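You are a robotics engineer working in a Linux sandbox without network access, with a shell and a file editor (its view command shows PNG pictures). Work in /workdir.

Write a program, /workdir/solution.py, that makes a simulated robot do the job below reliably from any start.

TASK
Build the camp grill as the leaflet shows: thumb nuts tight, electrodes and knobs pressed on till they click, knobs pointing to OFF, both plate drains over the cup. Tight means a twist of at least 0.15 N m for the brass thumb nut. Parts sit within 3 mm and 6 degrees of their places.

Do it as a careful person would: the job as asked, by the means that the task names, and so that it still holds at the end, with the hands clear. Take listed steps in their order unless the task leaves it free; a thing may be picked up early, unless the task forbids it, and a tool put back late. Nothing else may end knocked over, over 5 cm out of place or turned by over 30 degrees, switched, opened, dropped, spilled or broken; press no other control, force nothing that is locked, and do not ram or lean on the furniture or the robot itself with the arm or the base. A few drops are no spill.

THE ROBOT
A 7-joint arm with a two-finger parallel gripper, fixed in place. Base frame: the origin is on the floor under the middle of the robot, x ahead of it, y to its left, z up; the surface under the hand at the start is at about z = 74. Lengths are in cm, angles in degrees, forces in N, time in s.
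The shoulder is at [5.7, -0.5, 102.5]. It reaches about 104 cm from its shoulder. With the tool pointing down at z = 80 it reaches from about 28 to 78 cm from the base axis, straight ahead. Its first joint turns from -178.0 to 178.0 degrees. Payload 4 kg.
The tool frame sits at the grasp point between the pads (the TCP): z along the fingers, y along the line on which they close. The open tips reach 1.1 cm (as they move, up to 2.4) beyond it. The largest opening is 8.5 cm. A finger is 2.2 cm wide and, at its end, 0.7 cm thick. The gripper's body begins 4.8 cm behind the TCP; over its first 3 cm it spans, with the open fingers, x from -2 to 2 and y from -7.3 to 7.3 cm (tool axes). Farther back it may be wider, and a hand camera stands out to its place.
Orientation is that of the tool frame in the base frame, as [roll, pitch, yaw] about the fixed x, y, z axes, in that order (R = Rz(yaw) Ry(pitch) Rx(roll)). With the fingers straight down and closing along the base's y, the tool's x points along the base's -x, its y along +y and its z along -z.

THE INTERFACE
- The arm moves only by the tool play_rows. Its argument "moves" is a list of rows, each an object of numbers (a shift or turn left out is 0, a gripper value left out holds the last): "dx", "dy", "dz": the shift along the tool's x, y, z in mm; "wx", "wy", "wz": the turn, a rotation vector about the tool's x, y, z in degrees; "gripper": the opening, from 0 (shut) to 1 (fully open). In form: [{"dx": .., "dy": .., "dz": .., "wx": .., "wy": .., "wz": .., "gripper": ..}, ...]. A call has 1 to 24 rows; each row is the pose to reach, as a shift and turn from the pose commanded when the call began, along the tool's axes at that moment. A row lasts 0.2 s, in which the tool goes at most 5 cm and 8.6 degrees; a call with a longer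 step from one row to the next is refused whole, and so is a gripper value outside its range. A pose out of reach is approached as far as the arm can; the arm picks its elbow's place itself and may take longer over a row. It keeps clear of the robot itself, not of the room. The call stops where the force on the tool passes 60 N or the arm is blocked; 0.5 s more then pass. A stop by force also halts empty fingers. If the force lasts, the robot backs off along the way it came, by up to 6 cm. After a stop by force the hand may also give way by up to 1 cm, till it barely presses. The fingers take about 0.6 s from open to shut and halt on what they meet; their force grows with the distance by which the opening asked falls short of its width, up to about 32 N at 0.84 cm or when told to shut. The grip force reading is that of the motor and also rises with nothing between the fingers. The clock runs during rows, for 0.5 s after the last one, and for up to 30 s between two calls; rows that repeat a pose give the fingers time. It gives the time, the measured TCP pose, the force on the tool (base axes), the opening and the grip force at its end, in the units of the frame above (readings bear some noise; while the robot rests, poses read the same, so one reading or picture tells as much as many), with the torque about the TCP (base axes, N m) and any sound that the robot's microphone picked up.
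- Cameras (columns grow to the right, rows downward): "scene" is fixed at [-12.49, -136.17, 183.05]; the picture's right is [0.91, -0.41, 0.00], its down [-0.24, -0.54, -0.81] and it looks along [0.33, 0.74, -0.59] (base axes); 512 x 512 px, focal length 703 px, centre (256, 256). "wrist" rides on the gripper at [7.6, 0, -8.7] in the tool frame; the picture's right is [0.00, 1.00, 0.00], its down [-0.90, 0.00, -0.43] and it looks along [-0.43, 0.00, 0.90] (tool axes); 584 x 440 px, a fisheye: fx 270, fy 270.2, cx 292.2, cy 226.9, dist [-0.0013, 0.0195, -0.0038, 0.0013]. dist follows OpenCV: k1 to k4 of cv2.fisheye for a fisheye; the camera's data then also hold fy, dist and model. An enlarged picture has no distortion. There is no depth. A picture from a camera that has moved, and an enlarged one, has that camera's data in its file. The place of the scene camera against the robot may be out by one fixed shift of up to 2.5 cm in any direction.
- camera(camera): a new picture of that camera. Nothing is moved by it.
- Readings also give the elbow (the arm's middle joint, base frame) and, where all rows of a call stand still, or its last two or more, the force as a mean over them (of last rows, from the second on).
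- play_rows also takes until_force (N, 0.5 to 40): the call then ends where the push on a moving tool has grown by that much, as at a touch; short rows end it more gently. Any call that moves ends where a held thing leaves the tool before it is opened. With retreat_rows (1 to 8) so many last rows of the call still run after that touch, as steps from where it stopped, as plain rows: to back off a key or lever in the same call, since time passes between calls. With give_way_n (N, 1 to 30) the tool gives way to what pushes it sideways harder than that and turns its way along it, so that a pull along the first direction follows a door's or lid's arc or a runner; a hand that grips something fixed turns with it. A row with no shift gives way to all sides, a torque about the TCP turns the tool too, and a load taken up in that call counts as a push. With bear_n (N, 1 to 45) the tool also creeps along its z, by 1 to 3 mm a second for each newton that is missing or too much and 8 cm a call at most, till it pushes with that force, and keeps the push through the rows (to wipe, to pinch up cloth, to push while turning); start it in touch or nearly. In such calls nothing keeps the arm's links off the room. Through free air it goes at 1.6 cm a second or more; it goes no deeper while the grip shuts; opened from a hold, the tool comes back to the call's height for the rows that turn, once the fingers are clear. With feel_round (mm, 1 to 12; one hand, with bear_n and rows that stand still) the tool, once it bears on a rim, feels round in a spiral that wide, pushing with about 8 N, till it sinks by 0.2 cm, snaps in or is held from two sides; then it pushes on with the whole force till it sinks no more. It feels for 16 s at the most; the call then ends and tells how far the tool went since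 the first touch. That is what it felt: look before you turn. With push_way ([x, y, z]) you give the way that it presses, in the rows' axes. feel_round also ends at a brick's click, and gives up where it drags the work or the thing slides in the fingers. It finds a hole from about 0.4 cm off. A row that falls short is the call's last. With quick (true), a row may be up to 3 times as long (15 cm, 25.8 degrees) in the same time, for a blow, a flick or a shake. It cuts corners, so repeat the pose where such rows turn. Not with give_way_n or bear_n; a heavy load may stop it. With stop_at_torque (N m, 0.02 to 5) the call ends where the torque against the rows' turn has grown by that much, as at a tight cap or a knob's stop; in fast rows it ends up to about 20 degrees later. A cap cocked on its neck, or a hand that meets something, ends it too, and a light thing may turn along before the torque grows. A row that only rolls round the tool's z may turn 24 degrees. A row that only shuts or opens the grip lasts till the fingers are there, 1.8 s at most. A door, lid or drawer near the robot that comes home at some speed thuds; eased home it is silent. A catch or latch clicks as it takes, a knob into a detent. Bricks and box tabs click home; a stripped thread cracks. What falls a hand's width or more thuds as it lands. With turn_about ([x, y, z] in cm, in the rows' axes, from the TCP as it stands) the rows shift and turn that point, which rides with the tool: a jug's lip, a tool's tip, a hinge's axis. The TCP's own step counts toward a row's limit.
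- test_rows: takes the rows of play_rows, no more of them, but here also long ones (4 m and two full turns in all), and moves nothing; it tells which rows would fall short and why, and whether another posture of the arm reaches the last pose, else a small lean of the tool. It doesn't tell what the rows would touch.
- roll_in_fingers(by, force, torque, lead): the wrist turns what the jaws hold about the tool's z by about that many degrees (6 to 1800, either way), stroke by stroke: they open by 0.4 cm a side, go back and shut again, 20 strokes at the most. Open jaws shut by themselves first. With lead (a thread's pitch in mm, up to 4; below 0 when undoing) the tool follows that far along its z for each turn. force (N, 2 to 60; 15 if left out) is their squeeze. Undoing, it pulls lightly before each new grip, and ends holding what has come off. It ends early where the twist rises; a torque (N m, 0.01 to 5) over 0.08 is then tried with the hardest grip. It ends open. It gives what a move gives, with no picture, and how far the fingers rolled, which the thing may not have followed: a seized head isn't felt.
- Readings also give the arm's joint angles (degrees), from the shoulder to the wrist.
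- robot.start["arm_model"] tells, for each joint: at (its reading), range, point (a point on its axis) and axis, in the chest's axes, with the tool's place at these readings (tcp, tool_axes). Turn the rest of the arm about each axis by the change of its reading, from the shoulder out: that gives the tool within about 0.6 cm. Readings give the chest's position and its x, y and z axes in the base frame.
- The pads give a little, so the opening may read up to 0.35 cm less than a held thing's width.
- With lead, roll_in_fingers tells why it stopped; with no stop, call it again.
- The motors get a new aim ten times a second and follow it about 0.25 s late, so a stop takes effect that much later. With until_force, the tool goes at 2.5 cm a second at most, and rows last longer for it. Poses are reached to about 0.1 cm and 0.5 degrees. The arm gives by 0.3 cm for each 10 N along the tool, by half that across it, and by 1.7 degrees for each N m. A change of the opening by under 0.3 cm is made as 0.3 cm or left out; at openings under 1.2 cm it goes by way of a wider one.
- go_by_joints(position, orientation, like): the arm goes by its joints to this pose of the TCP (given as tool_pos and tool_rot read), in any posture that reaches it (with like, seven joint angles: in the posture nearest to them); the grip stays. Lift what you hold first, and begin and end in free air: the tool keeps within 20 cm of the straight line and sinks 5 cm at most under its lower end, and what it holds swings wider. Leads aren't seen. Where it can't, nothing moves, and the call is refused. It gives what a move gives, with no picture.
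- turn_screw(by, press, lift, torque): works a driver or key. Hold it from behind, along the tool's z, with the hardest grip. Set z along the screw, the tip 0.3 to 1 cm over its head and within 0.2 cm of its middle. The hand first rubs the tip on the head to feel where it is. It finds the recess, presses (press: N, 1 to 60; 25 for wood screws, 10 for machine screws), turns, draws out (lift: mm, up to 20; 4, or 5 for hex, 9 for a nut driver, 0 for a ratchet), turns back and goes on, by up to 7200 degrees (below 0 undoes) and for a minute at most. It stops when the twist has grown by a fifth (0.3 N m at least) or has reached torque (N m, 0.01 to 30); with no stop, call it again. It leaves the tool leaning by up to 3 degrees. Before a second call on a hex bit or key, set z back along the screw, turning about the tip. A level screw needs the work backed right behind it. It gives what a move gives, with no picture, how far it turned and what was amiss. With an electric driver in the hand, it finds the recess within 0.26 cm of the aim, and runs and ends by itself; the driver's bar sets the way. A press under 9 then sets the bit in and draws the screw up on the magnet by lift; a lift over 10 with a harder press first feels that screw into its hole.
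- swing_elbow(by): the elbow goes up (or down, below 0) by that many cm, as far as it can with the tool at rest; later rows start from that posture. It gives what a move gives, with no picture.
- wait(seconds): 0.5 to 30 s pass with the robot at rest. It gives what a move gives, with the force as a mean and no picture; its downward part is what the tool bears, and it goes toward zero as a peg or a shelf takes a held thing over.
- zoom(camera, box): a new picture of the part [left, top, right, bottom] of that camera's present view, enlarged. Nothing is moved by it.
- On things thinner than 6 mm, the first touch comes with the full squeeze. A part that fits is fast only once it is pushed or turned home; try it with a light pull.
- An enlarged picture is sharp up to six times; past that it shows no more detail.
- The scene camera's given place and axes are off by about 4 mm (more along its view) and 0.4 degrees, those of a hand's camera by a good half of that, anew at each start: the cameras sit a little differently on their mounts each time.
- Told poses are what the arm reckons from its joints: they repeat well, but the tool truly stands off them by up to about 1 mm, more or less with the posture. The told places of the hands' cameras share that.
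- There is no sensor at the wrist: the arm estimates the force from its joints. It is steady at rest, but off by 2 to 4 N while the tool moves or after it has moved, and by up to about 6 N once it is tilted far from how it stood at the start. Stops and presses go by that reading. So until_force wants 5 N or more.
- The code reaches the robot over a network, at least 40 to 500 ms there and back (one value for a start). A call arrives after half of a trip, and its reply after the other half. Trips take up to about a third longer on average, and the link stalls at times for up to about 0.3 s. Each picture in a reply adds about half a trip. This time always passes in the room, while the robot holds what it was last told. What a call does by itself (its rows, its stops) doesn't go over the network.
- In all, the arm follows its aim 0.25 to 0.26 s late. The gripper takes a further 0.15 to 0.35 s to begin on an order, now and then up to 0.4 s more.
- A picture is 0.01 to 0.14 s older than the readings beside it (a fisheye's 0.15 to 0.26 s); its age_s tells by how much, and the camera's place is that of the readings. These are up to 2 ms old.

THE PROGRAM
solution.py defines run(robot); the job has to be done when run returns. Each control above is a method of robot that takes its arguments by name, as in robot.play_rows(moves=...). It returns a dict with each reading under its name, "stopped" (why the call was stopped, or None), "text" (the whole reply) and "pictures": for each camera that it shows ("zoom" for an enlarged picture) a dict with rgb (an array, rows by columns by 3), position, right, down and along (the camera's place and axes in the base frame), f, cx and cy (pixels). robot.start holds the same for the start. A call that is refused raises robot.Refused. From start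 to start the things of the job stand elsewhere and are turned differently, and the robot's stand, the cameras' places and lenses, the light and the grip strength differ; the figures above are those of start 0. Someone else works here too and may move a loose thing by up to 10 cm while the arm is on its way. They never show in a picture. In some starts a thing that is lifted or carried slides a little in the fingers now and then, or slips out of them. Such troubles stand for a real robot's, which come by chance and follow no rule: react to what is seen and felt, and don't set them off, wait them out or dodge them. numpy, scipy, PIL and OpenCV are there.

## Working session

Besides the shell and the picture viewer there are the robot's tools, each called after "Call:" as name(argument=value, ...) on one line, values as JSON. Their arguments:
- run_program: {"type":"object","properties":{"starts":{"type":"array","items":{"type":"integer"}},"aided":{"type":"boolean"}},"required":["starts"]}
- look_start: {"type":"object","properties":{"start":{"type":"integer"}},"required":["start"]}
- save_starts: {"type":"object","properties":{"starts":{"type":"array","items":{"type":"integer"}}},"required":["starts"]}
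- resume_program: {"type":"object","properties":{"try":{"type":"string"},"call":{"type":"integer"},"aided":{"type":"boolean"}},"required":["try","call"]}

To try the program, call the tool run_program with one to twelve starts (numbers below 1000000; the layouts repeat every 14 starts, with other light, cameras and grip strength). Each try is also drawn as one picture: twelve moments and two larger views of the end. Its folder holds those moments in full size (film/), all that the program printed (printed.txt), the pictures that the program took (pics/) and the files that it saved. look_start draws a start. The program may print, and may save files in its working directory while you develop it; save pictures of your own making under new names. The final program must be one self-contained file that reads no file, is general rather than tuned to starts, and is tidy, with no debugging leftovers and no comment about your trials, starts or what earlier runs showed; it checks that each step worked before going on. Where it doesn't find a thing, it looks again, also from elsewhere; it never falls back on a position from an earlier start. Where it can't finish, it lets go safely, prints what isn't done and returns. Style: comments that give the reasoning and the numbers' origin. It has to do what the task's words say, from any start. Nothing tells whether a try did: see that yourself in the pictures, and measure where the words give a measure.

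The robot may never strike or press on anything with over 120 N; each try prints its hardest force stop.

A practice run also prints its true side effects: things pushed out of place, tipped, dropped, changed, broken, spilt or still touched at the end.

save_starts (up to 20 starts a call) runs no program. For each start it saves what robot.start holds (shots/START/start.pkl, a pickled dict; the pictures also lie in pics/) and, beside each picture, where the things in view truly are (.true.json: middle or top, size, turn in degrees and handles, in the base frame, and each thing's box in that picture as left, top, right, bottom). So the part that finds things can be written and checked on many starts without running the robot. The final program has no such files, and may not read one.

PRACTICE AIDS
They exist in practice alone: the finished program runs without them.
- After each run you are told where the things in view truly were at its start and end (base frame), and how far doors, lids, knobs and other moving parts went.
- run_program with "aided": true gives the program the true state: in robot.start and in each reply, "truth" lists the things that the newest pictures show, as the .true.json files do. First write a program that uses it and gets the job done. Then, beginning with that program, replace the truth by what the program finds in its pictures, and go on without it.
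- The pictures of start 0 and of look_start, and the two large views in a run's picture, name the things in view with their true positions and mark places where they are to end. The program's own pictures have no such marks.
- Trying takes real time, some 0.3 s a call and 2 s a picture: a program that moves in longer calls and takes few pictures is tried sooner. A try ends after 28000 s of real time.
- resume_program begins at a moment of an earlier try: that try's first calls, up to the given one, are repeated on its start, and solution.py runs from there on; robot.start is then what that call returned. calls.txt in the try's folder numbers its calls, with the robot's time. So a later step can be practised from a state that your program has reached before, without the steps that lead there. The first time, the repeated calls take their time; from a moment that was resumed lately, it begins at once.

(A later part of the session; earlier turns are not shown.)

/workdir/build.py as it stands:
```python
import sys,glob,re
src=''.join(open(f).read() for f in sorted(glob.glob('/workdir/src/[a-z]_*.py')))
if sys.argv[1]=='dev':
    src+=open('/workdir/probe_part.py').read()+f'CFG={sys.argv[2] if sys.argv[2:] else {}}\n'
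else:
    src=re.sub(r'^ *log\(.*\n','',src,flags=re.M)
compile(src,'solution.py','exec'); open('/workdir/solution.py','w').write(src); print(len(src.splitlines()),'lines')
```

```bash
cd /workdir && cat src/a_geometry.py
```

```text
"""Builds the camp grill from its kit, in the leaflet's order.

The hand's camera surveys the table and is calibrated on the fire box. Each part is found by its colours, and its pose by fitting
a model of its edges to enlarged pictures. Before it goes in, the part in the fingers and its place are measured in one picture;
touch, the click of a catch, the nut's resistance and a last look tell that it is home. A part that slips or is moved is looked
for, turned the right way up if need be, and taken again.

Lengths are in cm, angles in degrees and forces in N; poses are 4 x 4 matrices in the robot's base frame.
"""
import collections
import functools
import itertools

import cv2
import numpy as np
from scipy.sparse import csr_matrix
from scipy.sparse.csgraph import dijkstra
from scipy.spatial import ConvexHull
from scipy.spatial.transform import Rotation

EX, EY, EZ = np.eye(3)


# ---------------------------------------------------------------- poses (4 x 4 matrices, cm and degrees)

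def unit(v):
    v = np.asarray(v, float)
    return v / np.linalg.norm(v, axis=-1, keepdims=True).clip(1e-12)


def rot(axis, degrees):
    return cv2.Rodrigues(unit(axis) * np.radians(degrees))[0]


def rotvec(R):
    return Rotation.from_matrix(R[:3, :3]).as_rotvec(degrees=True)


def pose(R=None, p=(0, 0, 0)):
    T = np.eye(4)
    if R is not None:
        T[:3, :3] = R
    T[:3, 3] = p
    return T


def flat_pose(x, y, z, yaw=0.0):
    return pose(rot(EZ, yaw), (x, y, z))


def inv(T):
    return pose(T[:3, :3].T, -T[:3, :3].T @ T[:3, 3])


def apply(T, points):
    return np.asarray(points, float) @ T[:3, :3].T + T[:3, 3]


def shifted(T, by):
    return pose(T[:3, :3], T[:3, 3] + by)


def turned(T, R, about):
    return pose(R @ T[:3, :3], about + R @ (T[:3, 3] - about))


def between(A, B, share):
    turn = Rotation.from_rotvec(share * rotvec(inv(A) @ B), degrees=True).as_matrix()
    return pose(A[:3, :3] @ turn, A[:3, 3] + share * (B - A)[:3, 3])


def near(A, B, cm, degrees):
    return np.linalg.norm((A - B)[:3, 3]) < cm and np.linalg.norm(rotvec(inv(A) @ B)) < degrees


def heading(v):
    return float(np.degrees(np.arctan2(v[1], v[0])))


def towards(degrees):
    return np.array([np.cos(np.radians(degrees)), np.sin(np.radians(degrees)), 0.0])


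def wrap(degrees, period=360.0):
    return (degrees + period / 2) % period - period / 2


def angle(a, b):
    return float(np.degrees(np.arccos(np.clip(unit(a) @ unit(b), -1, 1))))


def align(a, b):
    """The smallest rotation that takes direction a to direction b."""
    axis = np.cross(a, b)
    return rot(axis, angle(a, b)) if np.linalg.norm(axis) > 1e-9 else np.eye(3)


def upright(T):
    return pose(align(T[:3, 2], EZ) @ T[:3, :3], T[:3, 3])


def hand_down(camera_heading):
    """Tool axes with the fingers straight down and the camera on the side of this heading."""
    x = towards(camera_heading)
    return np.c_[x, np.cross(-EZ, x), -EZ]


# ---------------------------------------------------------------- shapes: unions of convex solids, with their edges

class Solid:
    """A convex body lofted through rings of points; each edge keeps the normals of its two faces."""

    def __init__(self, rings, drawn=True):
        self.rings = rings = np.asarray(rings, float)
        self.corners, self.drawn = rings.reshape(-1, 3), drawn
        self.middle = self.corners.mean(0)
        self.radius = np.linalg.norm(self.corners - self.middle, axis=1).max()
        self.planes = np.unique(ConvexHull(self.corners).equations.round(4), axis=0)
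        following = np.roll(rings, -1, axis=1)
        sides = unit(np.cross(following[1:] - rings[:-1], rings[1:] - following[:-1]))
        outward = rings[:-1] + following[:-1] - 2 * rings[:-1].mean(1, keepdims=True)
        sides *= np.sign((sides * outward).sum())
        cap = np.broadcast_to(unit(np.cross(rings[0] - rings[0].mean(0), following[0] - rings[0]).sum(0)), rings[:1].shape)
        cap = cap * np.sign(cap[0, 0] @ (rings[-1].mean(0) - rings[0].mean(0)))
        faces = np.concatenate([-cap, sides, cap])
        around = np.stack([rings, following, faces[:-1], faces[1:]], 2).reshape(-1, 4, 3)
        along = np.stack([rings[:-1], rings[1:], sides, np.roll(sides, 1, axis=1)], 2).reshape(-1, 4, 3)
        self.edges = np.concatenate([around, along]) if drawn else np.zeros((0, 4, 3))


def prism(outline, low, high, axes=(0, 1, 2), drawn=True):
    """An outline in two of the axes, drawn out along the third."""
    rings = np.zeros((2, len(outline), 3))
    rings[:, :, axes[:2]] = outline
    rings[:, :, axes[2]] = [[low], [high]]
    return Solid(rings, drawn)


def block(x0, x1, y0, y1, z0, z1, drawn=True):
    return prism([(x0, y0), (x1, y0), (x1, y1), (x0, y1)], z0, z1, drawn=drawn)


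def circle(x, y, z, r, count=24):
    a = np.arange(count) * 2 * np.pi / count
    return np.c_[x + r * np.cos(a), y + r * np.sin(a), np.full(count, z)]


def lathe(profile, x=0.0, y=0.0, along_y=False, count=24, drawn=True):
    """A convex profile of (radius, height) pairs turned about a z axis, or about the y axis."""
    rings = np.array([circle(x, y, z, r, count) for r, z in profile])
    return Solid(rings[:, :, [0, 2, 1]] if along_y else rings, drawn)


def mark(points, normal):
    """A closed line on a face, such as a hole's rim or a painted sign."""
    points = np.asarray(points, float)
    normal = np.broadcast_to(unit(normal), points.shape)
    return np.stack([points, np.roll(points, -1, axis=0), normal, normal], 1)


class Shape:
    SHARP = np.cos(np.radians(28))  # flatter creases only show where they are the outline

    def __init__(self, solids, marks=(), spacing=0.3):
        self.solids, self.spacing = solids, spacing
        self.corners = np.concatenate([s.corners for s in solids])
        self.middle = (self.corners.min(0) + self.corners.max(0)) / 2
        self.radius = np.linalg.norm(self.corners - self.middle, axis=1).max()
        edges = np.concatenate([s.edges for s in solids] + list(marks))
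        sharp = (edges[:, 2] * edges[:, 3]).sum(1) < self.SHARP
        sharp[len(edges) - sum(len(m) for m in marks):] = True
        length = np.linalg.norm(edges[:, 1] - edges[:, 0], axis=1)
        counts = np.maximum(1, np.round(length / spacing)).astype(int)
        index = np.repeat(np.arange(len(edges)), counts)
        part = np.concatenate([(np.arange(n) + 0.5) / n for n in counts])[:, None]
        edges = edges[index]
        self.points = edges[:, 0] * (1 - part) + edges[:, 1] * part
        self.tangents = unit(edges[:, 1] - edges[:, 0])
        self.normals = edges[:, 2:]
        self.sharp = sharp[index]
        self.weights = np.minimum(1.0, (length / counts / spacing)[index])

    def facing(self, eye):
        """Indices of the edge points that show as a line from this eye point, were nothing in front of them."""
        front = np.einsum('nij,nj->ni', self.normals, unit(eye - self.points)) > 0
        return np.flatnonzero((front[:, 0] != front[:, 1]) | (self.sharp & front[:, 0]))

    def hides(self, points, eye, grow=-0.015):
        """Which points have a solid between them and the eye (each ray is clipped by the solid's planes)."""
        hidden = np.zeros(len(points), bool)
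        rays = eye - points
        lengths = (rays * rays).sum(1)
        for solid in self.solids:
            to_middle = solid.middle - points
            nearest = ((to_middle * rays).sum(1) / lengths).clip(0, 1)
            miss = ((to_middle - nearest[:, None] * rays) ** 2).sum(1)
            test = np.flatnonzero((miss < (solid.radius + grow + 0.05) ** 2) & ~hidden)
            if len(test):
                height = points[test] @ solid.planes[:, :3].T + solid.planes[:, 3] - grow
                rate = rays[test] @ solid.planes[:, :3].T
                rate[np.abs(rate) < 1e-9] = 1e-9
                cross = -height / rate
                enter = np.where(rate < 0, cross, 0).max(1)
                leave = np.where(rate > 0, cross, 1).min(1)
                hidden[test] = enter < leave
        return hidden

    def gap(self, points):
        """A lower bound of each point's distance from the shape; below 0 inside."""
        return np.min([(points @ s.planes[:, :3].T + s.planes[:, 3]).max(1) for s in self.solids], axis=0)


# ---------------------------------------------------------------- pictures

class Picture:
    """A picture with its camera model. `told` is the camera's pose as reported, `mount` the error of that pose."""

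    def __init__(self, data, mount=None):
        self.rgb = data.get('rgb')
        u, _, vt = np.linalg.svd(np.array([data['right'], data['down'], data['along']], float).T)
        self.told = pose(u @ vt, data['position'])
        self.mount = np.eye(4) if mount is None else mount
        self.focal = np.array([data['f'], data.get('fy', data['f'])], float)
        self.centre = np.array([data['cx'], data['cy']], float) - 0.5
        self.dist = np.array(data['dist'], float) if data.get('model') == 'fisheye' else None
        self.blockers = []
        self._slopes = None

    @property
    def pose(self):
        return self.told @ self.mount

    @property
    def eye(self):
        return self.pose[:3, 3]

    def _bent(self, t):
        return t * (1 + np.polyval(self.dist[::-1], t * t) * t * t)

    def pixel(self, points):
        q = apply(inv(self.pose), points)
        if self.dist is None:
            return self.centre + self.focal * q[..., :2] / q[..., 2:].clip(1e-3)
        r = np.linalg.norm(q[..., :2], axis=-1, keepdims=True) + 1e-9
        return self.centre + self.focal * q[..., :2] / r * self._bent(np.arctan2(r, q[..., 2:]).clip(0, 1.6))

    def ray(self, pixels):
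        xy = (np.asarray(pixels, float) - self.centre) / self.focal
        r = np.linalg.norm(xy, axis=-1, keepdims=True) + 1e-9
        t = np.arctan(r) if self.dist is None else r
        for _ in range(0 if self.dist is None else 6):
            t = t * r / self._bent(t)
        return np.concatenate([np.sin(t) * xy / r, np.cos(t)], -1) @ self.pose[:3, :3].T

    def on_level(self, pixels, z):
        d = self.ray(pixels)
        return self.eye + d * (z - self.eye[2]) / d[..., 2:]

    def inside(self, pixels, margin=0):
        size = np.array(self.rgb.shape[1::-1])
        return ((pixels >= margin) & (pixels <= size - 1 - margin)).all(-1)

    def blocked(self, points):
        """Which points are behind the things known to stand in this picture: the hand, a held part, the box."""
        hidden = np.zeros(len(points), bool)
        for shape, T, grow in self.blockers:
            hidden |= shape.hides(apply(inv(T), points), apply(inv(T), self.eye), grow)
        return hidden

    @property
    def slopes(self):
        """Colour gradients. The square root lifts edges on the dark parts; the unit is the picture's own grain."""
        if self._slopes is None:
            image = cv2.GaussianBlur(np.sqrt(self.rgb.astype(np.float32) + 6), (0, 0), 0.9)
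            gx, gy = (cv2.Sobel(image, cv2.CV_32F, *order, scale=1 / 8) for order in ((1, 0), (0, 1)))
            grain = np.median(np.sqrt((gx * gx + gy * gy).sum(2))[::4, ::4]) + 0.02
            self._slopes = gx / grain, gy / grain
        return self._slopes


def sample(image, pixels):
    """Bilinear lookup at an array (rows, columns, 2) of pixel places."""
    pixels = pixels.astype(np.float32)
    return cv2.remap(image, pixels[..., 0], pixels[..., 1], cv2.INTER_LINEAR, borderMode=cv2.BORDER_REPLICATE)


# ---------------------------------------------------------------- fitting a shape's edges to pictures

class Edges:
    """The visible edge points of a posed shape in one picture, and the picture's edges found across them."""
    PEAKS = 5

    def __init__(self, shape, T, picture, reach, most=700, keep=None):
        eye = apply(inv(T), picture.eye)
        index = shape.facing(eye)
        if keep is not None:
            index = index[keep(shape.points[index])]
        index = index[picture.inside(picture.pixel(apply(T, shape.points[index])), 4)]
        index = index[~shape.hides(shape.points[index], eye)]
        index = index[~picture.blocked(apply(T, shape.points[index]))]
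        if len(index) > most:
            index = index[np.linspace(0, len(index) - 1, most).astype(int)]
        points = apply(T, shape.points[index])
        pixels = picture.pixel(points)
        # derivative[n, k]: how pixel n moves when its point moves along base axis k
        derivative = (picture.pixel(points[:, None] + 0.01 * np.eye(3)) - pixels[:, None]) / 0.01
        scale = np.linalg.norm(derivative, axis=(1, 2)) / np.sqrt(2)
        along = np.einsum('nk,nkc->nc', shape.tangents[index] @ T[:3, :3].T, derivative)
        self.weights = shape.weights[index] * np.minimum(1, 1.5 * np.linalg.norm(along, axis=1) / scale)
        along = unit(along)
        self.across = along[:, ::-1] * [1, -1]
        self.index, self.points, self.pixels, self.picture = index, points, pixels, picture
        self.pull = np.einsum('nkc,nc->nk', derivative, self.across)
        self.scale = float(np.median(scale)) if len(index) else 1.0
        self.reach = int(np.clip(reach * self.scale, 5, 70))
        self.offsets = self.strengths = np.zeros((0, self.PEAKS))
        self.profile = np.zeros((len(index), 2 * self.reach + 1), np.float32)
        if len(index):
            self._find_peaks(along)

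    def _find_peaks(self, along):
        steps = np.arange(-self.reach, self.reach + 1)
        line = self.pixels[:, None] + steps[:, None] * self.across[:, None]
        gx, gy = (sum(sample(g, line + k * along[:, None]) for k in (-2, 0, 2)) / 3 for g in self.picture.slopes)
        ax, ay = self.across[:, 0, None, None], self.across[:, 1, None, None]
        response = np.linalg.norm(gx * ax + gy * ay, axis=2)
        askew = np.linalg.norm(gx * ay - gy * ax, axis=2)
        value = np.maximum(0, response - 1.5 * askew) ** 2 * self.picture.inside(line)
        value = value / (value + 3.0 ** 2)  # an edge three times the grain counts half
        left, mid, right = response[:, :-2], response[:, 1:-1], response[:, 2:]
        peaks = np.where((mid > left) & (mid >= right), value[:, 1:-1], 0)
        self.profile[:, 1:-1] = peaks
        best = np.argsort(-peaks * (1 - 0.5 * np.abs(steps[1:-1]) / self.reach), axis=1)[:, :self.PEAKS]
        fine = 0.5 * (left - right) / np.minimum(left - 2 * mid + right, -1e-6)
        self.offsets = steps[1:-1][best] + np.take_along_axis(fine, best, 1).clip(-0.5, 0.5)
        self.strengths = np.take_along_axis(peaks, best, 1)

    def motion(self, pivot):
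        """Pixels across each edge for a shift (cm) and a turn (degrees) of the shape about the pivot."""
        return np.c_[self.pull, np.radians(np.cross(self.points - pivot, self.pull))]

    def support(self, width=1.5):
        """For each point, how well an edge of the picture lies on it (0 to 1)."""
        return (self.strengths * np.exp(-0.5 * (self.offsets / width) ** 2)).max(1, initial=0)


def best_guess(found, jacobians, spread, width, rng):
    """Random search, narrowed round by round, for the step that puts most model edges on picture edges."""
    tables = []
    for e in found:
        blur = max(1.0, width * e.scale)
        kernel = np.exp(-0.5 * (np.arange(-int(2 * blur), int(2 * blur) + 1) / blur) ** 2)
        padded = np.pad(e.profile, ((0, 0), (len(kernel) // 2,) * 2))
        table = np.max([k * padded[:, i:i + e.profile.shape[1]] for i, k in enumerate(kernel)], axis=0)
        table[:, [0, -1]] = 0
        tables.append(table * e.weights[:, None])
    total = sum(e.weights.sum() for e in found)
    elite = np.zeros((1, len(spread)))
    for size in (1.0, 0.35, 0.15, 0.07):
        tries = np.r_[elite, elite[rng.integers(len(elite), size=1200)] + rng.normal(size=(1200, len(spread))) * spread * size]
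        score = -0.004 * total * ((tries / spread) ** 2).sum(1)
        for e, J, table in zip(found, jacobians, tables):
            column = np.rint(tries @ J.T + e.reach).astype(int).clip(0, 2 * e.reach)
            score += table[np.arange(len(J)), column].sum(1)
        elite = tries[np.argsort(-score)[:25]]
    return elite[0]


def settle(found, jacobians, spread, step, so_far, widths=(3.0, 2.0, 1.5, 1.2, 1.2)):
    """Least squares with soft matches between model and picture edges; returns the step."""
    J = np.concatenate(jacobians)
    offsets, strengths, weights = (np.concatenate([getattr(e, k) for e in found]) for k in ('offsets', 'strengths', 'weights'))
    for width in widths:
        match = strengths * np.exp(-0.5 * ((offsets - (J @ step)[:, None]) / width) ** 2)
        # Neighbouring points share their errors, so each counts as a tenth of a measurement good to 1 px.
        match *= (0.1 * weights / (match.sum(1) + 0.1))[:, None]
        information = J.T @ (J * match.sum(1)[:, None]) + np.diag(spread ** -2.0)
        step = np.linalg.solve(information, J.T @ (match * offsets).sum(1) - so_far / spread ** 2)
    return step


def moved(T, twist, pivot):
    return shifted(turned(T, Rotation.from_rotvec(twist[3:], degrees=True).as_matrix(), pivot), twist[:3])


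def support(found):
    total = sum(e.weights.sum() for e in found)
    return float(sum(e.support() @ e.weights for e in found) / (total + 10))


def fit(shape, T, pictures, freedom, pivot=None, keep=None):
    """Moves a shape onto the pictures. Each row of freedom is a twist that it may be off by (one sigma).

    Returns the pose and the share of its visible edges that the pictures show.
    """
    freedom = np.asarray(freedom, float)
    pivot = apply(T, shape.middle) if pivot is None else pivot
    spread, so_far = np.ones(len(freedom)), np.zeros(len(freedom))
    slack = np.linalg.norm(freedom[:, :3], axis=1).max() + np.radians(np.linalg.norm(freedom[:, 3:], axis=1).max()) * shape.radius / 2
    rng = np.random.default_rng(0)
    for size in (1.0, 0.4, 0, 0):
        found = [Edges(shape, T, p, max(0.15, 2.2 * slack * size), 350 if size else 900, keep) for p in pictures]
        found = [e for e in found if len(e.index)]
        if not found:
            return T, 0.0
        jacobians = [e.motion(pivot) @ freedom.T for e in found]
        step = best_guess(found, jacobians, spread * size, 0.1 * slack * size, rng) if size else 0 * spread
        step = settle(found, jacobians, spread, step, so_far)
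        so_far = so_far + step
        T = moved(T, step @ freedom, pivot)
        pivot = pivot + (step @ freedom)[:3]
    return T, support([Edges(shape, T, p, 0, 900, keep) for p in pictures])


def on_table(shift, turn):
    """The freedom of a thing that rests on a level surface."""
    return np.diag([shift, shift, 0, 0, 0, turn])[[0, 1, 5]]
```

```bash
cd /workdir && cat src/b_shapes.py | head -60; cat src/d_finder.py
```

```text
# ---------------------------------------------------------------- the kit, as measured in enlarged pictures
# The box's frame has its origin on the table under the box's middle, x to the right and y to the back.

BURNER_X, BURNER_Z, STUD_Y, STUD_TOP = 7.7, 4.0, 7.72, 5.4
SOCKET_X, SOCKET_Y, SOCKET_TOP = 3.0, 0.11, 3.63
STEM_X, STEM_Y, STEM_TOP, DECK_TOP = 9.2, -9.5, 7.18, 5.32
SADDLE_TOP, FENCE_TOP, RIM_TOP, RECESS_Y, RECESS_FLOOR = 4.4, 5.0, 7.5, -8.73, 3.4
SIDE_SLOT_X, SIDE_SLOT_Y, BACK_SLOT_Y, CLIP_FLOOR, CLIP_TOP = 16.06, 2.71, 12.26, 4.0, 6.0
TAB_HOLE_Y, BLOCK_HOLE_X, BLOCK_TOP, RACK_FLOOR, RACK_PITCH = 5.9, 2.2, 1.8, 0.6, 3.5
PORTS = [pose(rot(EY, side)) @ flat_pose(0, 0.7 * i - 4.95, 0.9) for i in range(12) for side in (-32, 32)]


def box_shape():
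    solids = [block(-15.5, 15.5, -6.3, 11.7, 1.63, 2.13), block(-0.3, 0.3, -6.02, 11.42, 2.13, RIM_TOP),
              block(-15.5, 15.5, -6.3, -6.02, 2.13, RIM_TOP), block(-15.5, 15.5, 11.42, 11.7, 2.13, RIM_TOP),
              block(-2.9, 2.9, -10.75, -6.72, 1.63, RECESS_FLOOR), block(-2.9, 2.9, -12.3, -10.75, 1.63, 4.58),
              block(-2.9, 2.9, -6.72, -6.3, 1.63, 4.58)]
    marks = []
    for s in (-1, 1):
        x = s * BURNER_X
        solids += [block(s * 15.22, s * 15.5, -6.3, 11.7, 2.13, RIM_TOP), block(s * 2.9, s * 15.5, -12.3, -6.3, 1.63, DECK_TOP),
                   lathe([(0.8, 2.13), (0.8, 3.85)], x, STUD_Y), lathe([(0.25, 3.85), (0.25, STUD_TOP)], x, STUD_Y, count=16),
                   lathe([(0.8, 2.13), (0.8, SOCKET_TOP)], s * SOCKET_X, SOCKET_Y)]
        solids.append(prism([(0.4 * towards(a))[:2] + (s * STEM_X, STEM_Y) for a in range(-45, 226, 27)], DECK_TOP, STEM_TOP))
        marks.append(mark(circle(s * SOCKET_X, SOCKET_Y, SOCKET_TOP, 0.39, 16), EZ))
        for inner, outer, end in ((-3.51, -4.85, -5.13), (3.73, 5.07, 5.35)):  # the saddles and their fences
            solids.append(block(x - 1, x + 1, inner, outer, 2.13, 3.12))
            for u in (-1, 1):
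                solids += [block(x + u, x + u * 2.81, inner, outer, 2.13, SADDLE_TOP),
                           block(x + u * 2.52, x + u * 2.81, inner, end, SADDLE_TOP, FENCE_TOP),
                           block(x + u * 1.41, x + u * 2.52, outer, end, SADDLE_TOP, FENCE_TOP)]
        for a, b, end in ((-3.19, -1.42, -3.49), (8.61, 6.83, 8.91)):  # each clip has two cheeks and an end
            solids += [block(s * 15.5, s * 15.82, a, b, 3, CLIP_TOP), block(s * 16.3, s * 16.57, a, b, 3, CLIP_TOP),
                       block(s * 15.5, s * 16.57, a, end, 3, CLIP_TOP)]
        solids += [block(s * 7.21, s * 9, 11.7, 12.02, 3, CLIP_TOP), block(s * 7.21, s * 9, 12.5, 12.77, 3, CLIP_TOP),
                   block(s * 9, s * 9.3, 11.7, 12.77, 3, CLIP_TOP)]
    return Shape(solids, marks, 0.25)


def burner_shape():
    tab = [(-1.1, 3.5), (1.1, 3.5), (1.1, 6.6), (0.6, 7.1), (-0.6, 7.1), (-1.1, 6.6)]
    solids = [lathe([(0.9, -7.15), (0.9, 3.3), (0.39, 4.1)], along_y=True), prism(tab, -0.2, 0.2)]
    marks = [mark(circle(0, TAB_HOLE_Y, s * 0.2, 0.365, 16), s * EZ) for s in (-1, 1)]
    marks += [mark(circle(0, 0, -6.25, 0.91)[:, [0, 2, 1]], circle(0, 0, 0, 1)[:, [0, 2, 1]])]  # the edge of the brass ring
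    marks += [mark(apply(T, circle(0, 0, 0, 0.1, 6)), T[:3, 2]) for T in PORTS]
    return Shape(solids, marks, 0.15)


def plate_shape(drain_side):
    s = drain_side
    solids = [block(-7.55, 7.55, -8.27, 9.5, 0.8, 1.1), block(-7.55, 7.55, 9.15, 9.5, 1.1, 2.7),
              block(-7.55, -7.2, -8.27, 9.5, 1.1, 2.7), block(7.2, 7.55, -8.27, 9.5, 1.1, 2.7),
              block(-s * 7.55, s * 4.73, -8.27, -7.92, 1.1, 2.7), block(s * 4.92, s * 7.06, -9.46, -8.27, 0.8, 1.1)]
    solids += [block(a * 7.25, a * 5.75, y, y - np.sign(y) * 1.5, 0, 0.8, drawn=False) for a in (-1, 1) for y in (-7.97, 9.2)]
    solids += [block(x - 0.27, x + 0.27, -5.9, 8.2, 1.1, 1.45) for x in 1.6 * (np.arange(8) - 3.5) if s < 0]
    return Shape(solids, (), 0.25)




# ---------------------------------------------------------------- finding things by colour, in views laid flat

def ramp(x, low, high):
    return np.clip((x - low) / (high - low), 0, 1)


def outline_of(picture, solids, T):
    """A mask of the pixels that these solids cover."""
    mask = np.zeros(picture.rgb.shape[:2], np.uint8)
    for solid in solids:
        ends = solid.corners[:, None], solid.corners[None]
        points = np.concatenate([(ends[0] + (ends[1] - ends[0]) * t).reshape(-1, 3) for t in (0.25, 0.5, 1)]) \
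            if len(solid.corners) <= 12 else solid.corners
        cv2.fillConvexPoly(mask, cv2.convexHull(picture.pixel(apply(T, points)).clip(-3000, 3000).astype(np.int32)), 1)
    return mask


def covered_by(picture, shape, T, margin):
    """A mask of the pixels within a margin of a shape, which may reach behind the camera; every third ray is tested."""
    rows, columns = np.indices(picture.rgb.shape[:2])[:, 1::3, 1::3]
    far = picture.eye + 200 * picture.ray(np.c_[columns.ravel(), rows.ravel()])
    mask = shape.hides(apply(inv(T), far), apply(inv(T), picture.eye)).reshape(rows.shape).astype(np.uint8)
    return cv2.dilate(cv2.resize(mask, picture.rgb.shape[1::-1]), np.ones((2 * margin + 1,) * 2)) > 0


def log_colours(picture):
    r, g, b = np.log(picture.rgb.astype(np.float32) + 3).transpose(2, 0, 1)
    return g, r - g, b - g


def wood_colour(pictures):
    """The table's colour: that of the lighter half of all warm pixels, as the floor is of a darker wood."""
    g, red, blue = np.concatenate([np.reshape(log_colours(p), (3, -1))[:, ::7] for p in pictures], axis=1)
    warm = (red - blue > 0.45) & (blue < -0.25)
    warm &= g >= np.median(g[warm])
    return np.median([g[warm], red[warm], blue[warm]], axis=1)


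def colours_of(picture, shown, wood):
    """Each pixel's share in a few colour classes, judged against the table's wood so that light and cast drop out.

    In logarithms against that wood, anything grey has 0.4 more blue and 0.2 less red than green,
    the box's paint 0.45 less red, brass 0.2 to 0.6 less blue, and the black plates 1.1 less of all.
    """
    g, red, blue = (a - float(b) for a, b in zip(log_colours(picture), wood))
    weight = (shown & (abs(red) < 0.08) & (abs(blue) < 0.1)) * np.exp(5 * g).clip(0, 1.5)
    near = [cv2.blur(cv2.blur(x, (81, 81)), (81, 81)) for x in (weight * g, weight)]
    light = g - near[0] / (near[1] + 0.02)
    detail = g - cv2.blur(g, (11, 11))
    neutral, brass, dim = ramp(blue, 0.13, 0.28), ramp(-blue, 0.07, 0.22) * ramp(-red, -0.3, -0.2), ramp(-light, 0.4, 0.75)
    green = ramp(-red, 0.28, 0.38) * ramp(-blue, -0.5, -0.4)
    return {'wood': (1 - neutral) * (1 - brass) * (1 - dim) * ramp(-red, -0.16, -0.08), 'brass': brass, 'green': green,
            'neutral': neutral * (1 - green), 'grey': neutral * (1 - green) * (1 - dim), 'dark': dim * ramp(blue, 0.05, 0.2) * (1 - green),
            'white': neutral * ramp(light, -0.1, 0.12), 'red': ramp(red, 0.12, 0.35),
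            'hole': ramp(-detail, 0.15, 0.5), 'shade': cv2.dilate(ramp(-cv2.blur(detail, (2, 2)), 0.04, 0.15), np.ones((3, 3))) * (1 - neutral),
            'shine': ramp(detail, 0.05, 0.3) * ramp(blue, 0.05, 0.2), 'brightness': g}


def coloured(pictures, wood):
    for picture in pictures:
        picture.colours = colours_of(picture, True, wood)
    return pictures


def patch(x0, x1, y0, y1, count=4):
    return np.array([(x, y) for x in np.linspace(x0, x1, count) for y in np.linspace(y0, y1, count)])


def frame(x, y0, y1):
    return np.array([p for p in patch(-x, x, y0, y1, 7) if abs(p[0]) == x or p[1] in (y0, y1)])


def ring(r, y=0.0):
    return circle(0, y, 0, r, 12)[:, :2]


def flanks(x, y0, y1):
    return np.array([(s * x, y) for s in (-1, 1) for y in np.linspace(y0, y1, 8)])


def rails(half, *ys):
    return np.array([(x, y) for x in np.linspace(-half, half, 12) for y in ys])


# How each thing looks from above: the height at which to lay the views flat, the step of the search (cm, degrees),
# and regions of its own frame with the colour that they show (~ for "anything but"). The first one holds the origin.
LOOKS = {
    'box': (5.0, 1.0, 6, [('neutral', patch(-13, 13, -4, 10)), ('green', patch(-14, -4, -11.5, -7)), ('green', patch(4, 14, -11.5, -7))]),
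    'leaflet': (0.3, 0.5, 3, [('grey', rails(20, 0.5)), ('grey', patch(-19, 19, 1, 9, 7)), ('~neutral', rails(20, -0.9))]),
    'plate': (2.0, 0.75, 6, [('dark', patch(-6.9, 6.9, -7.6, 8.8, 7)), ('~dark', frame(8.9, -9.6, 10.8))]),
    'tent': (1.4, 0.5, 10, [('neutral', patch(-2, 2, -4.3, 4.3)), ('dark', patch(-2, 2, -4.3, 4.3)), ('~neutral', frame(3.2, -5.7, 5.7))]),
    'knob': (2.7, 0.25, 10, [('neutral', patch(-1, 1, -1, 0.1)), ('red', patch(-0.1, 0.1, 0.55, 0.9, 2)), ('dark', patch(-0.2, 0.2, -1.3, 0, 3)),
                             ('grey', flanks(1.15, -0.5, 0.5))]),
    'burner': (1.7, 0.25, 4, [('neutral', patch(-0.3, 0.3, -5.5, 6.6, 9)), ('~neutral', flanks(1.8, -6, 6.5)), ('~neutral', patch(0, 0, 8, 8.5, 2))]),
    'cup': (3.5, 0.25, 10, [('neutral', patch(-2.4, 2.4, -1.5, 1.5)), ('~neutral', frame(3.6, -2.7, 2.7)), ('shine', frame(2.66, -1.76, 1.76))]),
    'full rack': (8.55, 0.25, 2, [('shine', rails(4.3, 0)), ('shine', rails(4.3, RACK_PITCH)), ('shine', rails(7.2, -RACK_PITCH)),
                               ('~shine', rails(4.3, -4.4, -2.6, -0.9, 0.9, 2.6, 4.4)), ('~shine', flanks(7, 0, 0))]),
    'back guard': (8.55, 0.25, 2, [('shine', rails(7.2, 0)), ('~shine', rails(7.2, -0.9, 0.9))]),
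    'side guard': (8.55, 0.25, 3, [('shine', rails(4.3, 0)), ('~shine', rails(4.3, -0.9, 0.9)), ('~shine', flanks(7, -0.1, 0.1))]),
    'block': (1.8, 0.25, 5, [('wood', patch(-1.2, 1.2, -1.2, 1.2)), ('hole', ring(0.12) + (BLOCK_HOLE_X, 0)), ('hole', ring(0.12) - (BLOCK_HOLE_X, 0)),
                             ('wood', frame(3.5, -1.3, 1.3))]),
    'cradle': (0.8, 0.5, 6, [('wood', patch(-4.4, 4.4, -5.4, 5.4, 6)), ('~shade', patch(-3, 3, -1.2, 1.2)), ('shade', frame(5.1, -6.1, 6.1)),
                             ('shade', rails(4.2, -3.5, -2.5)), ('shade', rails(4.2, 2.5, 3.5))]),
    'nut': (1.7, 0.25, 360, [('brass', ring(0.7)), ('~brass', ring(2.2)), ('~neutral', ring(0.8))]),
    'electrode': (0.9, 0.25, 15, [('white', patch(-0.3, 0.3, 0.25, 1.5)), ('~neutral', flanks(1.3, -1, 2)), ('neutral', patch(0, 0, -0.8, -0.2, 3)),
                                  ('~white', ring(2.6, 0.5))]),
}
CELL = 0.25


class Overview:
    """Wrist pictures of a stretch of the table, from which things are picked out one by one."""

    def __init__(self, pictures, low, high, level, wood):
        self.pictures, self.low, self.level = pictures, np.array(low[:2], float), level
        self.size = np.ceil(np.subtract(high[:2], low[:2])).astype(int)
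        self.shown = []
        for picture in pictures:
            rows, columns = np.indices(picture.rgb.shape[:2])
            # A fisheye picture is black beyond about 64 degrees from its axis.
            shown = np.hypot(columns - picture.centre[0], rows - picture.centre[1]) < (9 if picture.dist is None else 1.08) * picture.focal[0]
            for shape, T, _ in picture.blockers:
                shown &= ~covered_by(picture, shape, T, 3)
            self.shown.append(shown)
            picture.colours = colours_of(picture, shown, wood)
        self.area = np.ones(self.size * round(1 / CELL), bool)

    def remove(self, thing):
        """Blanks a thing that is accounted for, so that no other is found in its place."""
        for picture, shown in zip(self.pictures, self.shown):
            picture.blockers.append((thing.shape, thing.pose, 0))
            covered = cv2.findNonZero(outline_of(picture, thing.shape.solids, thing.pose))
            if covered is not None:
                shown &= cv2.dilate(cv2.fillConvexPoly(np.zeros(shown.shape, np.uint8), cv2.convexHull(covered), 1), np.ones((5, 5))) == 0

    def flat(self, names, height):
        """Maps (x by y) of these colours at a height over the table; near and steep views count most."""
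        x, y = np.meshgrid(*(a + 0.5 + np.arange(n) for a, n in zip(self.low, self.size)), indexing='ij')
        points = np.stack([x, y, np.full(x.shape, self.level + height)], -1)
        maps, total = {name: 0 for name in names}, 1e-4
        for picture, shown in zip(self.pictures, self.shown):
            pixels, weight = (cv2.resize(a.astype(np.float32), self.area.shape[::-1]) for a in
                              (picture.pixel(points), (40 / np.linalg.norm(points - picture.eye, axis=-1)) ** 8))
            weight = weight * picture.inside(pixels, 2) * (sample(shown.astype(np.uint8), pixels) > 0)
            total = total + weight
            maps = {name: maps[name] + weight * sample(picture.colours[name], pixels) for name in names}
        return {name: (maps[name] / total * self.area).astype(np.float32) for name in names}

    def even_wood(self, share, step):
        maps = self.flat(['wood', 'brightness'], 0)
        steps = cv2.morphologyEx(cv2.blur(maps['brightness'], (3, 3)), cv2.MORPH_GRADIENT, np.ones((5, 5)))
        return ((maps['wood'] > share) & (steps < step)).astype(np.uint8)

    def table(self, middle):
        """The corners of the rectangle round the stretches of wood about a point; any that make it deeper than 80 cm are floor."""
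        _, labels, stats, _ = cv2.connectedComponentsWithStats(cv2.morphologyEx(self.even_wood(0.6, 0.15), cv2.MORPH_OPEN, np.ones((9, 9))))
        large = 1 + np.flatnonzero(stats[1:, cv2.CC_STAT_AREA] > 300 / CELL ** 2)
        points = np.zeros((0, 2), np.float32)
        for more in sorted((np.float32(self.low + CELL * (np.argwhere(labels == i) + 0.5)) for i in large),
                           key=lambda more: np.linalg.norm(more - middle[:2], axis=1).min()):
            if not len(points) or (np.sort(cv2.minAreaRect(np.r_[points, more])[1]) < (80, 140)).all():
                points = np.r_[points, more]
        return cv2.boxPoints(cv2.minAreaRect(points)).astype(float)

    def keep_to(self, corners):
        """Looks no more beyond the table's corners, nor beyond the arm's reach."""
        cells = np.rint((corners - self.low) / CELL)[:, ::-1].astype(np.int32)
        points = self.low + CELL * np.indices(self.area.shape).transpose(1, 2, 0)
        self.area = (cv2.fillConvexPoly(np.zeros(self.area.shape, np.uint8), cells, 1) > 0) & (np.linalg.norm(points, axis=-1) < 106)

    def bare_places(self):
        """Points 2 cm apart that are surely on the table, and for each whether it is plain wood for 3 cm round."""
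        plain = cv2.erode(self.even_wood(0.7, 0.11), np.ones((25, 25)))
        inside = cv2.fillConvexPoly(0 * plain, cv2.convexHull(cv2.findNonZero(plain)), 1)[::8, ::8] > 0
        return lifted(self.low + 8 * CELL * np.argwhere(inside), self.level), plain[::8, ::8][inside] > 0

    def candidates(self, look, most):
        """The best places for a look, as (score, pose on the table)."""
        height, step, turn, regions = LOOKS[look]
        maps = self.flat({name.lstrip('~') for name, _ in regions}, height)
        stride = round(step / CELL)
        seeds = cv2.blur(maps[regions[0][0]], (5, 5))[::stride, ::stride]
        if look == 'block':
            seeds = seeds * cv2.dilate(maps['hole'], np.ones((19, 19)))
        places = np.argwhere(seeds > 0.25 * seeds.max() + 0.01) * stride
        if not len(places):
            return []
        yaws = np.arange(0, 360, turn)
        scores = np.ones((len(places), len(yaws)), np.float32)
        for name, points in regions:
            offsets = np.array([points @ rot(EZ, yaw)[:2, :2].T for yaw in yaws]) / CELL
            live = np.nonzero(scores > 0.3 * scores.max())
            mean = np.concatenate([sample(maps[name.lstrip('~')], (places[i, None] + offsets[j])[..., ::-1]).mean(1) for i, j in
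                                   zip(*(np.array_split(k, 1 + len(k) // 30000) for k in live))])
            kept = scores[live] * (1 - mean if name[0] == '~' else mean)
            scores[:] = 0
            scores[live] = kept
            if not kept.any():
                return []
        best, found = scores.max(1), []
        while len(found) < most and best.max() > 0:
            i = best.argmax()
            found.append((float(best[i]), flat_pose(*(self.low + CELL * (places[i] + 0.5)), self.level, yaws[scores[i].argmax()])))
            apart = (places - places[i]) * CELL @ found[-1][1][:2, :2]
            best[(np.abs(apart) < np.abs(regions[0][1]).max(0) + 1.8).all(1)] = 0
        return found


# ---------------------------------------------------------------- from a likely place to a thing with a pose

class Thing:
    def __init__(self, kind, T):
        self.kind, self.shape, self.pose = kind, SHAPES[kind], T
        self.placed = False
        self.fallen = False  # it may lie any way
        self.mishaps = 0
        self.parts = [self]

    @property
    def middle(self):
        return apply(self.pose, self.shape.middle)

    @property
    def corners(self):
        return apply(self.pose, self.shape.corners)

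    def freedom(self, shift, turn):
        """How it may be off while it rests: burners also slope and roll a little; guards lean 3 degrees, and slide in their slots."""
        own = {'burner': [(0, 0, 0.06, 0, 0, 0), (0, 0, 0, 2, 0, 0), (0, 0, 0, 0, 4, 0)],
               'guard': [(0, -0.21, 0, 3, 0, 0), (0.6, 0, 0, 0, 0, 0)]}.get(self.kind.split()[-1], np.zeros((0, 6)))
        return np.r_[on_table(shift, turn), in_axes(self.pose, own)]


def in_axes(T, twists):
    return (np.reshape(twists, (-1, 2, 3)) @ T[:3, :3].T).reshape(-1, 6)


LYING = pose(rot(EX, -90), (0, 0, 0.65))  # an electrode on its side, pin along y
HALF_TURNS = [flat_pose(0, 0, 0, yaw) for yaw in (0, 180)]
IN_RACK = [('rack', np.eye(4))] + [(kind, flat_pose(0, i * RACK_PITCH, RACK_FLOOR))
                                   for i, kind in ((-1, 'back guard'), (0, 'side guard'), (1, 'side guard'))]

# What a look may turn out to be: kinds with their poses in the look's frame.
READINGS = {
    'plate': [(kind, flat_pose(0, 0.6, 0, yaw) @ flat_pose(0, -0.6, 0)) for kind in ('flat plate', 'ribbed plate') for yaw in (0, 90, 180, 270)],
    'full rack': [('full rack', turn) for turn in HALF_TURNS],
    'back guard': [('back guard', flat_pose(0, 0, RACK_FLOOR))],
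    'side guard': [('side guard', flat_pose(0, 0, RACK_FLOOR))],
    'burner': [('burner', flat_pose(0, 0.3, 0) @ turn @ rest) for turn in HALF_TURNS for rest in (flat_pose(0, 0, 0.9), pose(rot(EX, 4), (0, 0, 1.5)))],
    'nut': [('nut', flat_pose(0, 0, 0, yaw)) for yaw in (0, 30)],
    'electrode': [('electrode', flat_pose(0, 0.9, 0) @ turn @ flat_pose(0, -0.9, 0) @ LYING) for turn in HALF_TURNS],
}
# How far a look's place and turn may be off (cm, degrees): long things slide along their look.
VAGUE = {'box': (0.8, 3), 'leaflet': (1.5, 2), 'plate': (0.6, 3), 'burner': (0.7, 2), 'full rack': (0.7, 2), 'nut': (0.3, 12),
         'knob': (0.3, 12), 'electrode': (0.3, 10)}
OUTLINE = {'plate': lambda p: (np.abs(p[:, 2] - 1.3) > 0.25) | (np.abs(p[:, 0]) > 6.2) | (p[:, 1] < -7)}  # all but the faint ribs


def lifted(points, z):
    return np.c_[points, np.full(len(points), z)]


# Small spots that tell a thing's front from its back, and the plates apart: drain lip, brass ring, pointer, shank.
SIGNS = {
    'flat plate': [('dark', lifted(patch(5.3, 6.7, -9.2, -8.7), 1.12))],
    'ribbed plate': [('dark', lifted(patch(-6.7, -5.3, -9.2, -8.7), 1.12))],
    'burner': [('~neutral', lifted(patch(-0.2, 0.2, -6.8, -6.45), 0.92)), ('neutral', lifted(flanks(0.7, 4.4, 6.4), 0.22))],
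    'knob': [('red', lifted(patch(-0.08, 0.08, 0.55, 0.95), 2.77))],
    'electrode': [('neutral', lifted(patch(-0.1, 0.1, -0.34, -0.34), -0.6)), ('neutral', lifted(patch(-0.1, 0.1, -0.34, -0.34), -0.9)),
                  ('~neutral', lifted(flanks(0.35, -0.1, -0.1), 2.5))],
}


def signs_shown(thing, pictures, signs=SIGNS):
    """A factor from 0.2 to 1 for each of the thing's signs; a sign that no picture shows counts half."""
    factor = 1.0
    for name, spots in signs.get(thing.kind, ()):
        seen, points = [0.5], apply(thing.pose, spots)
        for picture in pictures:
            pixels = picture.pixel(points)
            free = picture.inside(pixels) & ~picture.blocked(points) & ~thing.shape.hides(spots, apply(inv(thing.pose), picture.eye))
            seen += list(sample(picture.colours[name.lstrip('~')], pixels[None])[0][free])
        factor *= 0.2 + 0.8 * (1 - np.mean(seen) if name[0] == '~' else np.mean(seen))
    if 'plate' in thing.kind:
        # The ribs are faint: from afar a fifth of their edges show, against a thirtieth by chance on the flat plate.
        ribs = ramp(support([Edges(SHAPES['ribbed plate'], thing.pose, p, 0, 900, lambda q: ~OUTLINE['plate'](q)) for p in pictures[:3]]), 0.04, 0.13)
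        factor *= 0.3 + 0.7 * (ribs if thing.kind == 'ribbed plate' else 1 - ribs)
    return factor


def best_views(pictures, thing, most):
    middle = thing.middle[None]
    views = [p for p in pictures if p.inside(p.pixel(middle), 8)[0] and not p.blocked(middle)[0]]
    return sorted(views, key=lambda p: np.linalg.norm(p.eye - middle))[:most]


def recognise(overview, look, count):
    """The best `count` things with this look, by their colours and by how their edges fit, each with its score."""
    found = []
    for colour, T in overview.candidates(look, count + 2):
        if len(found) >= count and colour < 0.5 * found[count - 1][2]:
            break
        tried = []
        for kind, rest in READINGS.get(look, [(look, np.eye(4))]):
            thing = Thing(kind, T @ rest)
            views = best_views(overview.pictures, thing, 4)
            thing.pose, shown = fit(thing.shape, thing.pose, views[:3], thing.freedom(*VAGUE.get(look, (0.4, 5))), keep=OUTLINE.get(look))
            tried.append((shown * signs_shown(thing, views), shown, thing))
        with_signs, shown, thing = max(tried, key=lambda x: x[0])
        # From afar, an electrode's thin shank hardly shows: it may choose between the readings, but not speak against both.
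        found.append(((shown if look == 'electrode' else with_signs) * np.sqrt(colour), thing, colour))
    chosen = []
    for score, thing, _ in sorted(found, key=lambda x: -x[0]):
        if all(np.linalg.norm((thing.middle - other.middle)[:2]) > 1.5 for _, other in chosen):
            chosen.append((score, thing))
    return chosen[:count]
```

```bash
cd /workdir && rm -rf src_v6 && cp -r src src_v6 && python3 build.py dev "{}"
```

```text
2636 lines
```

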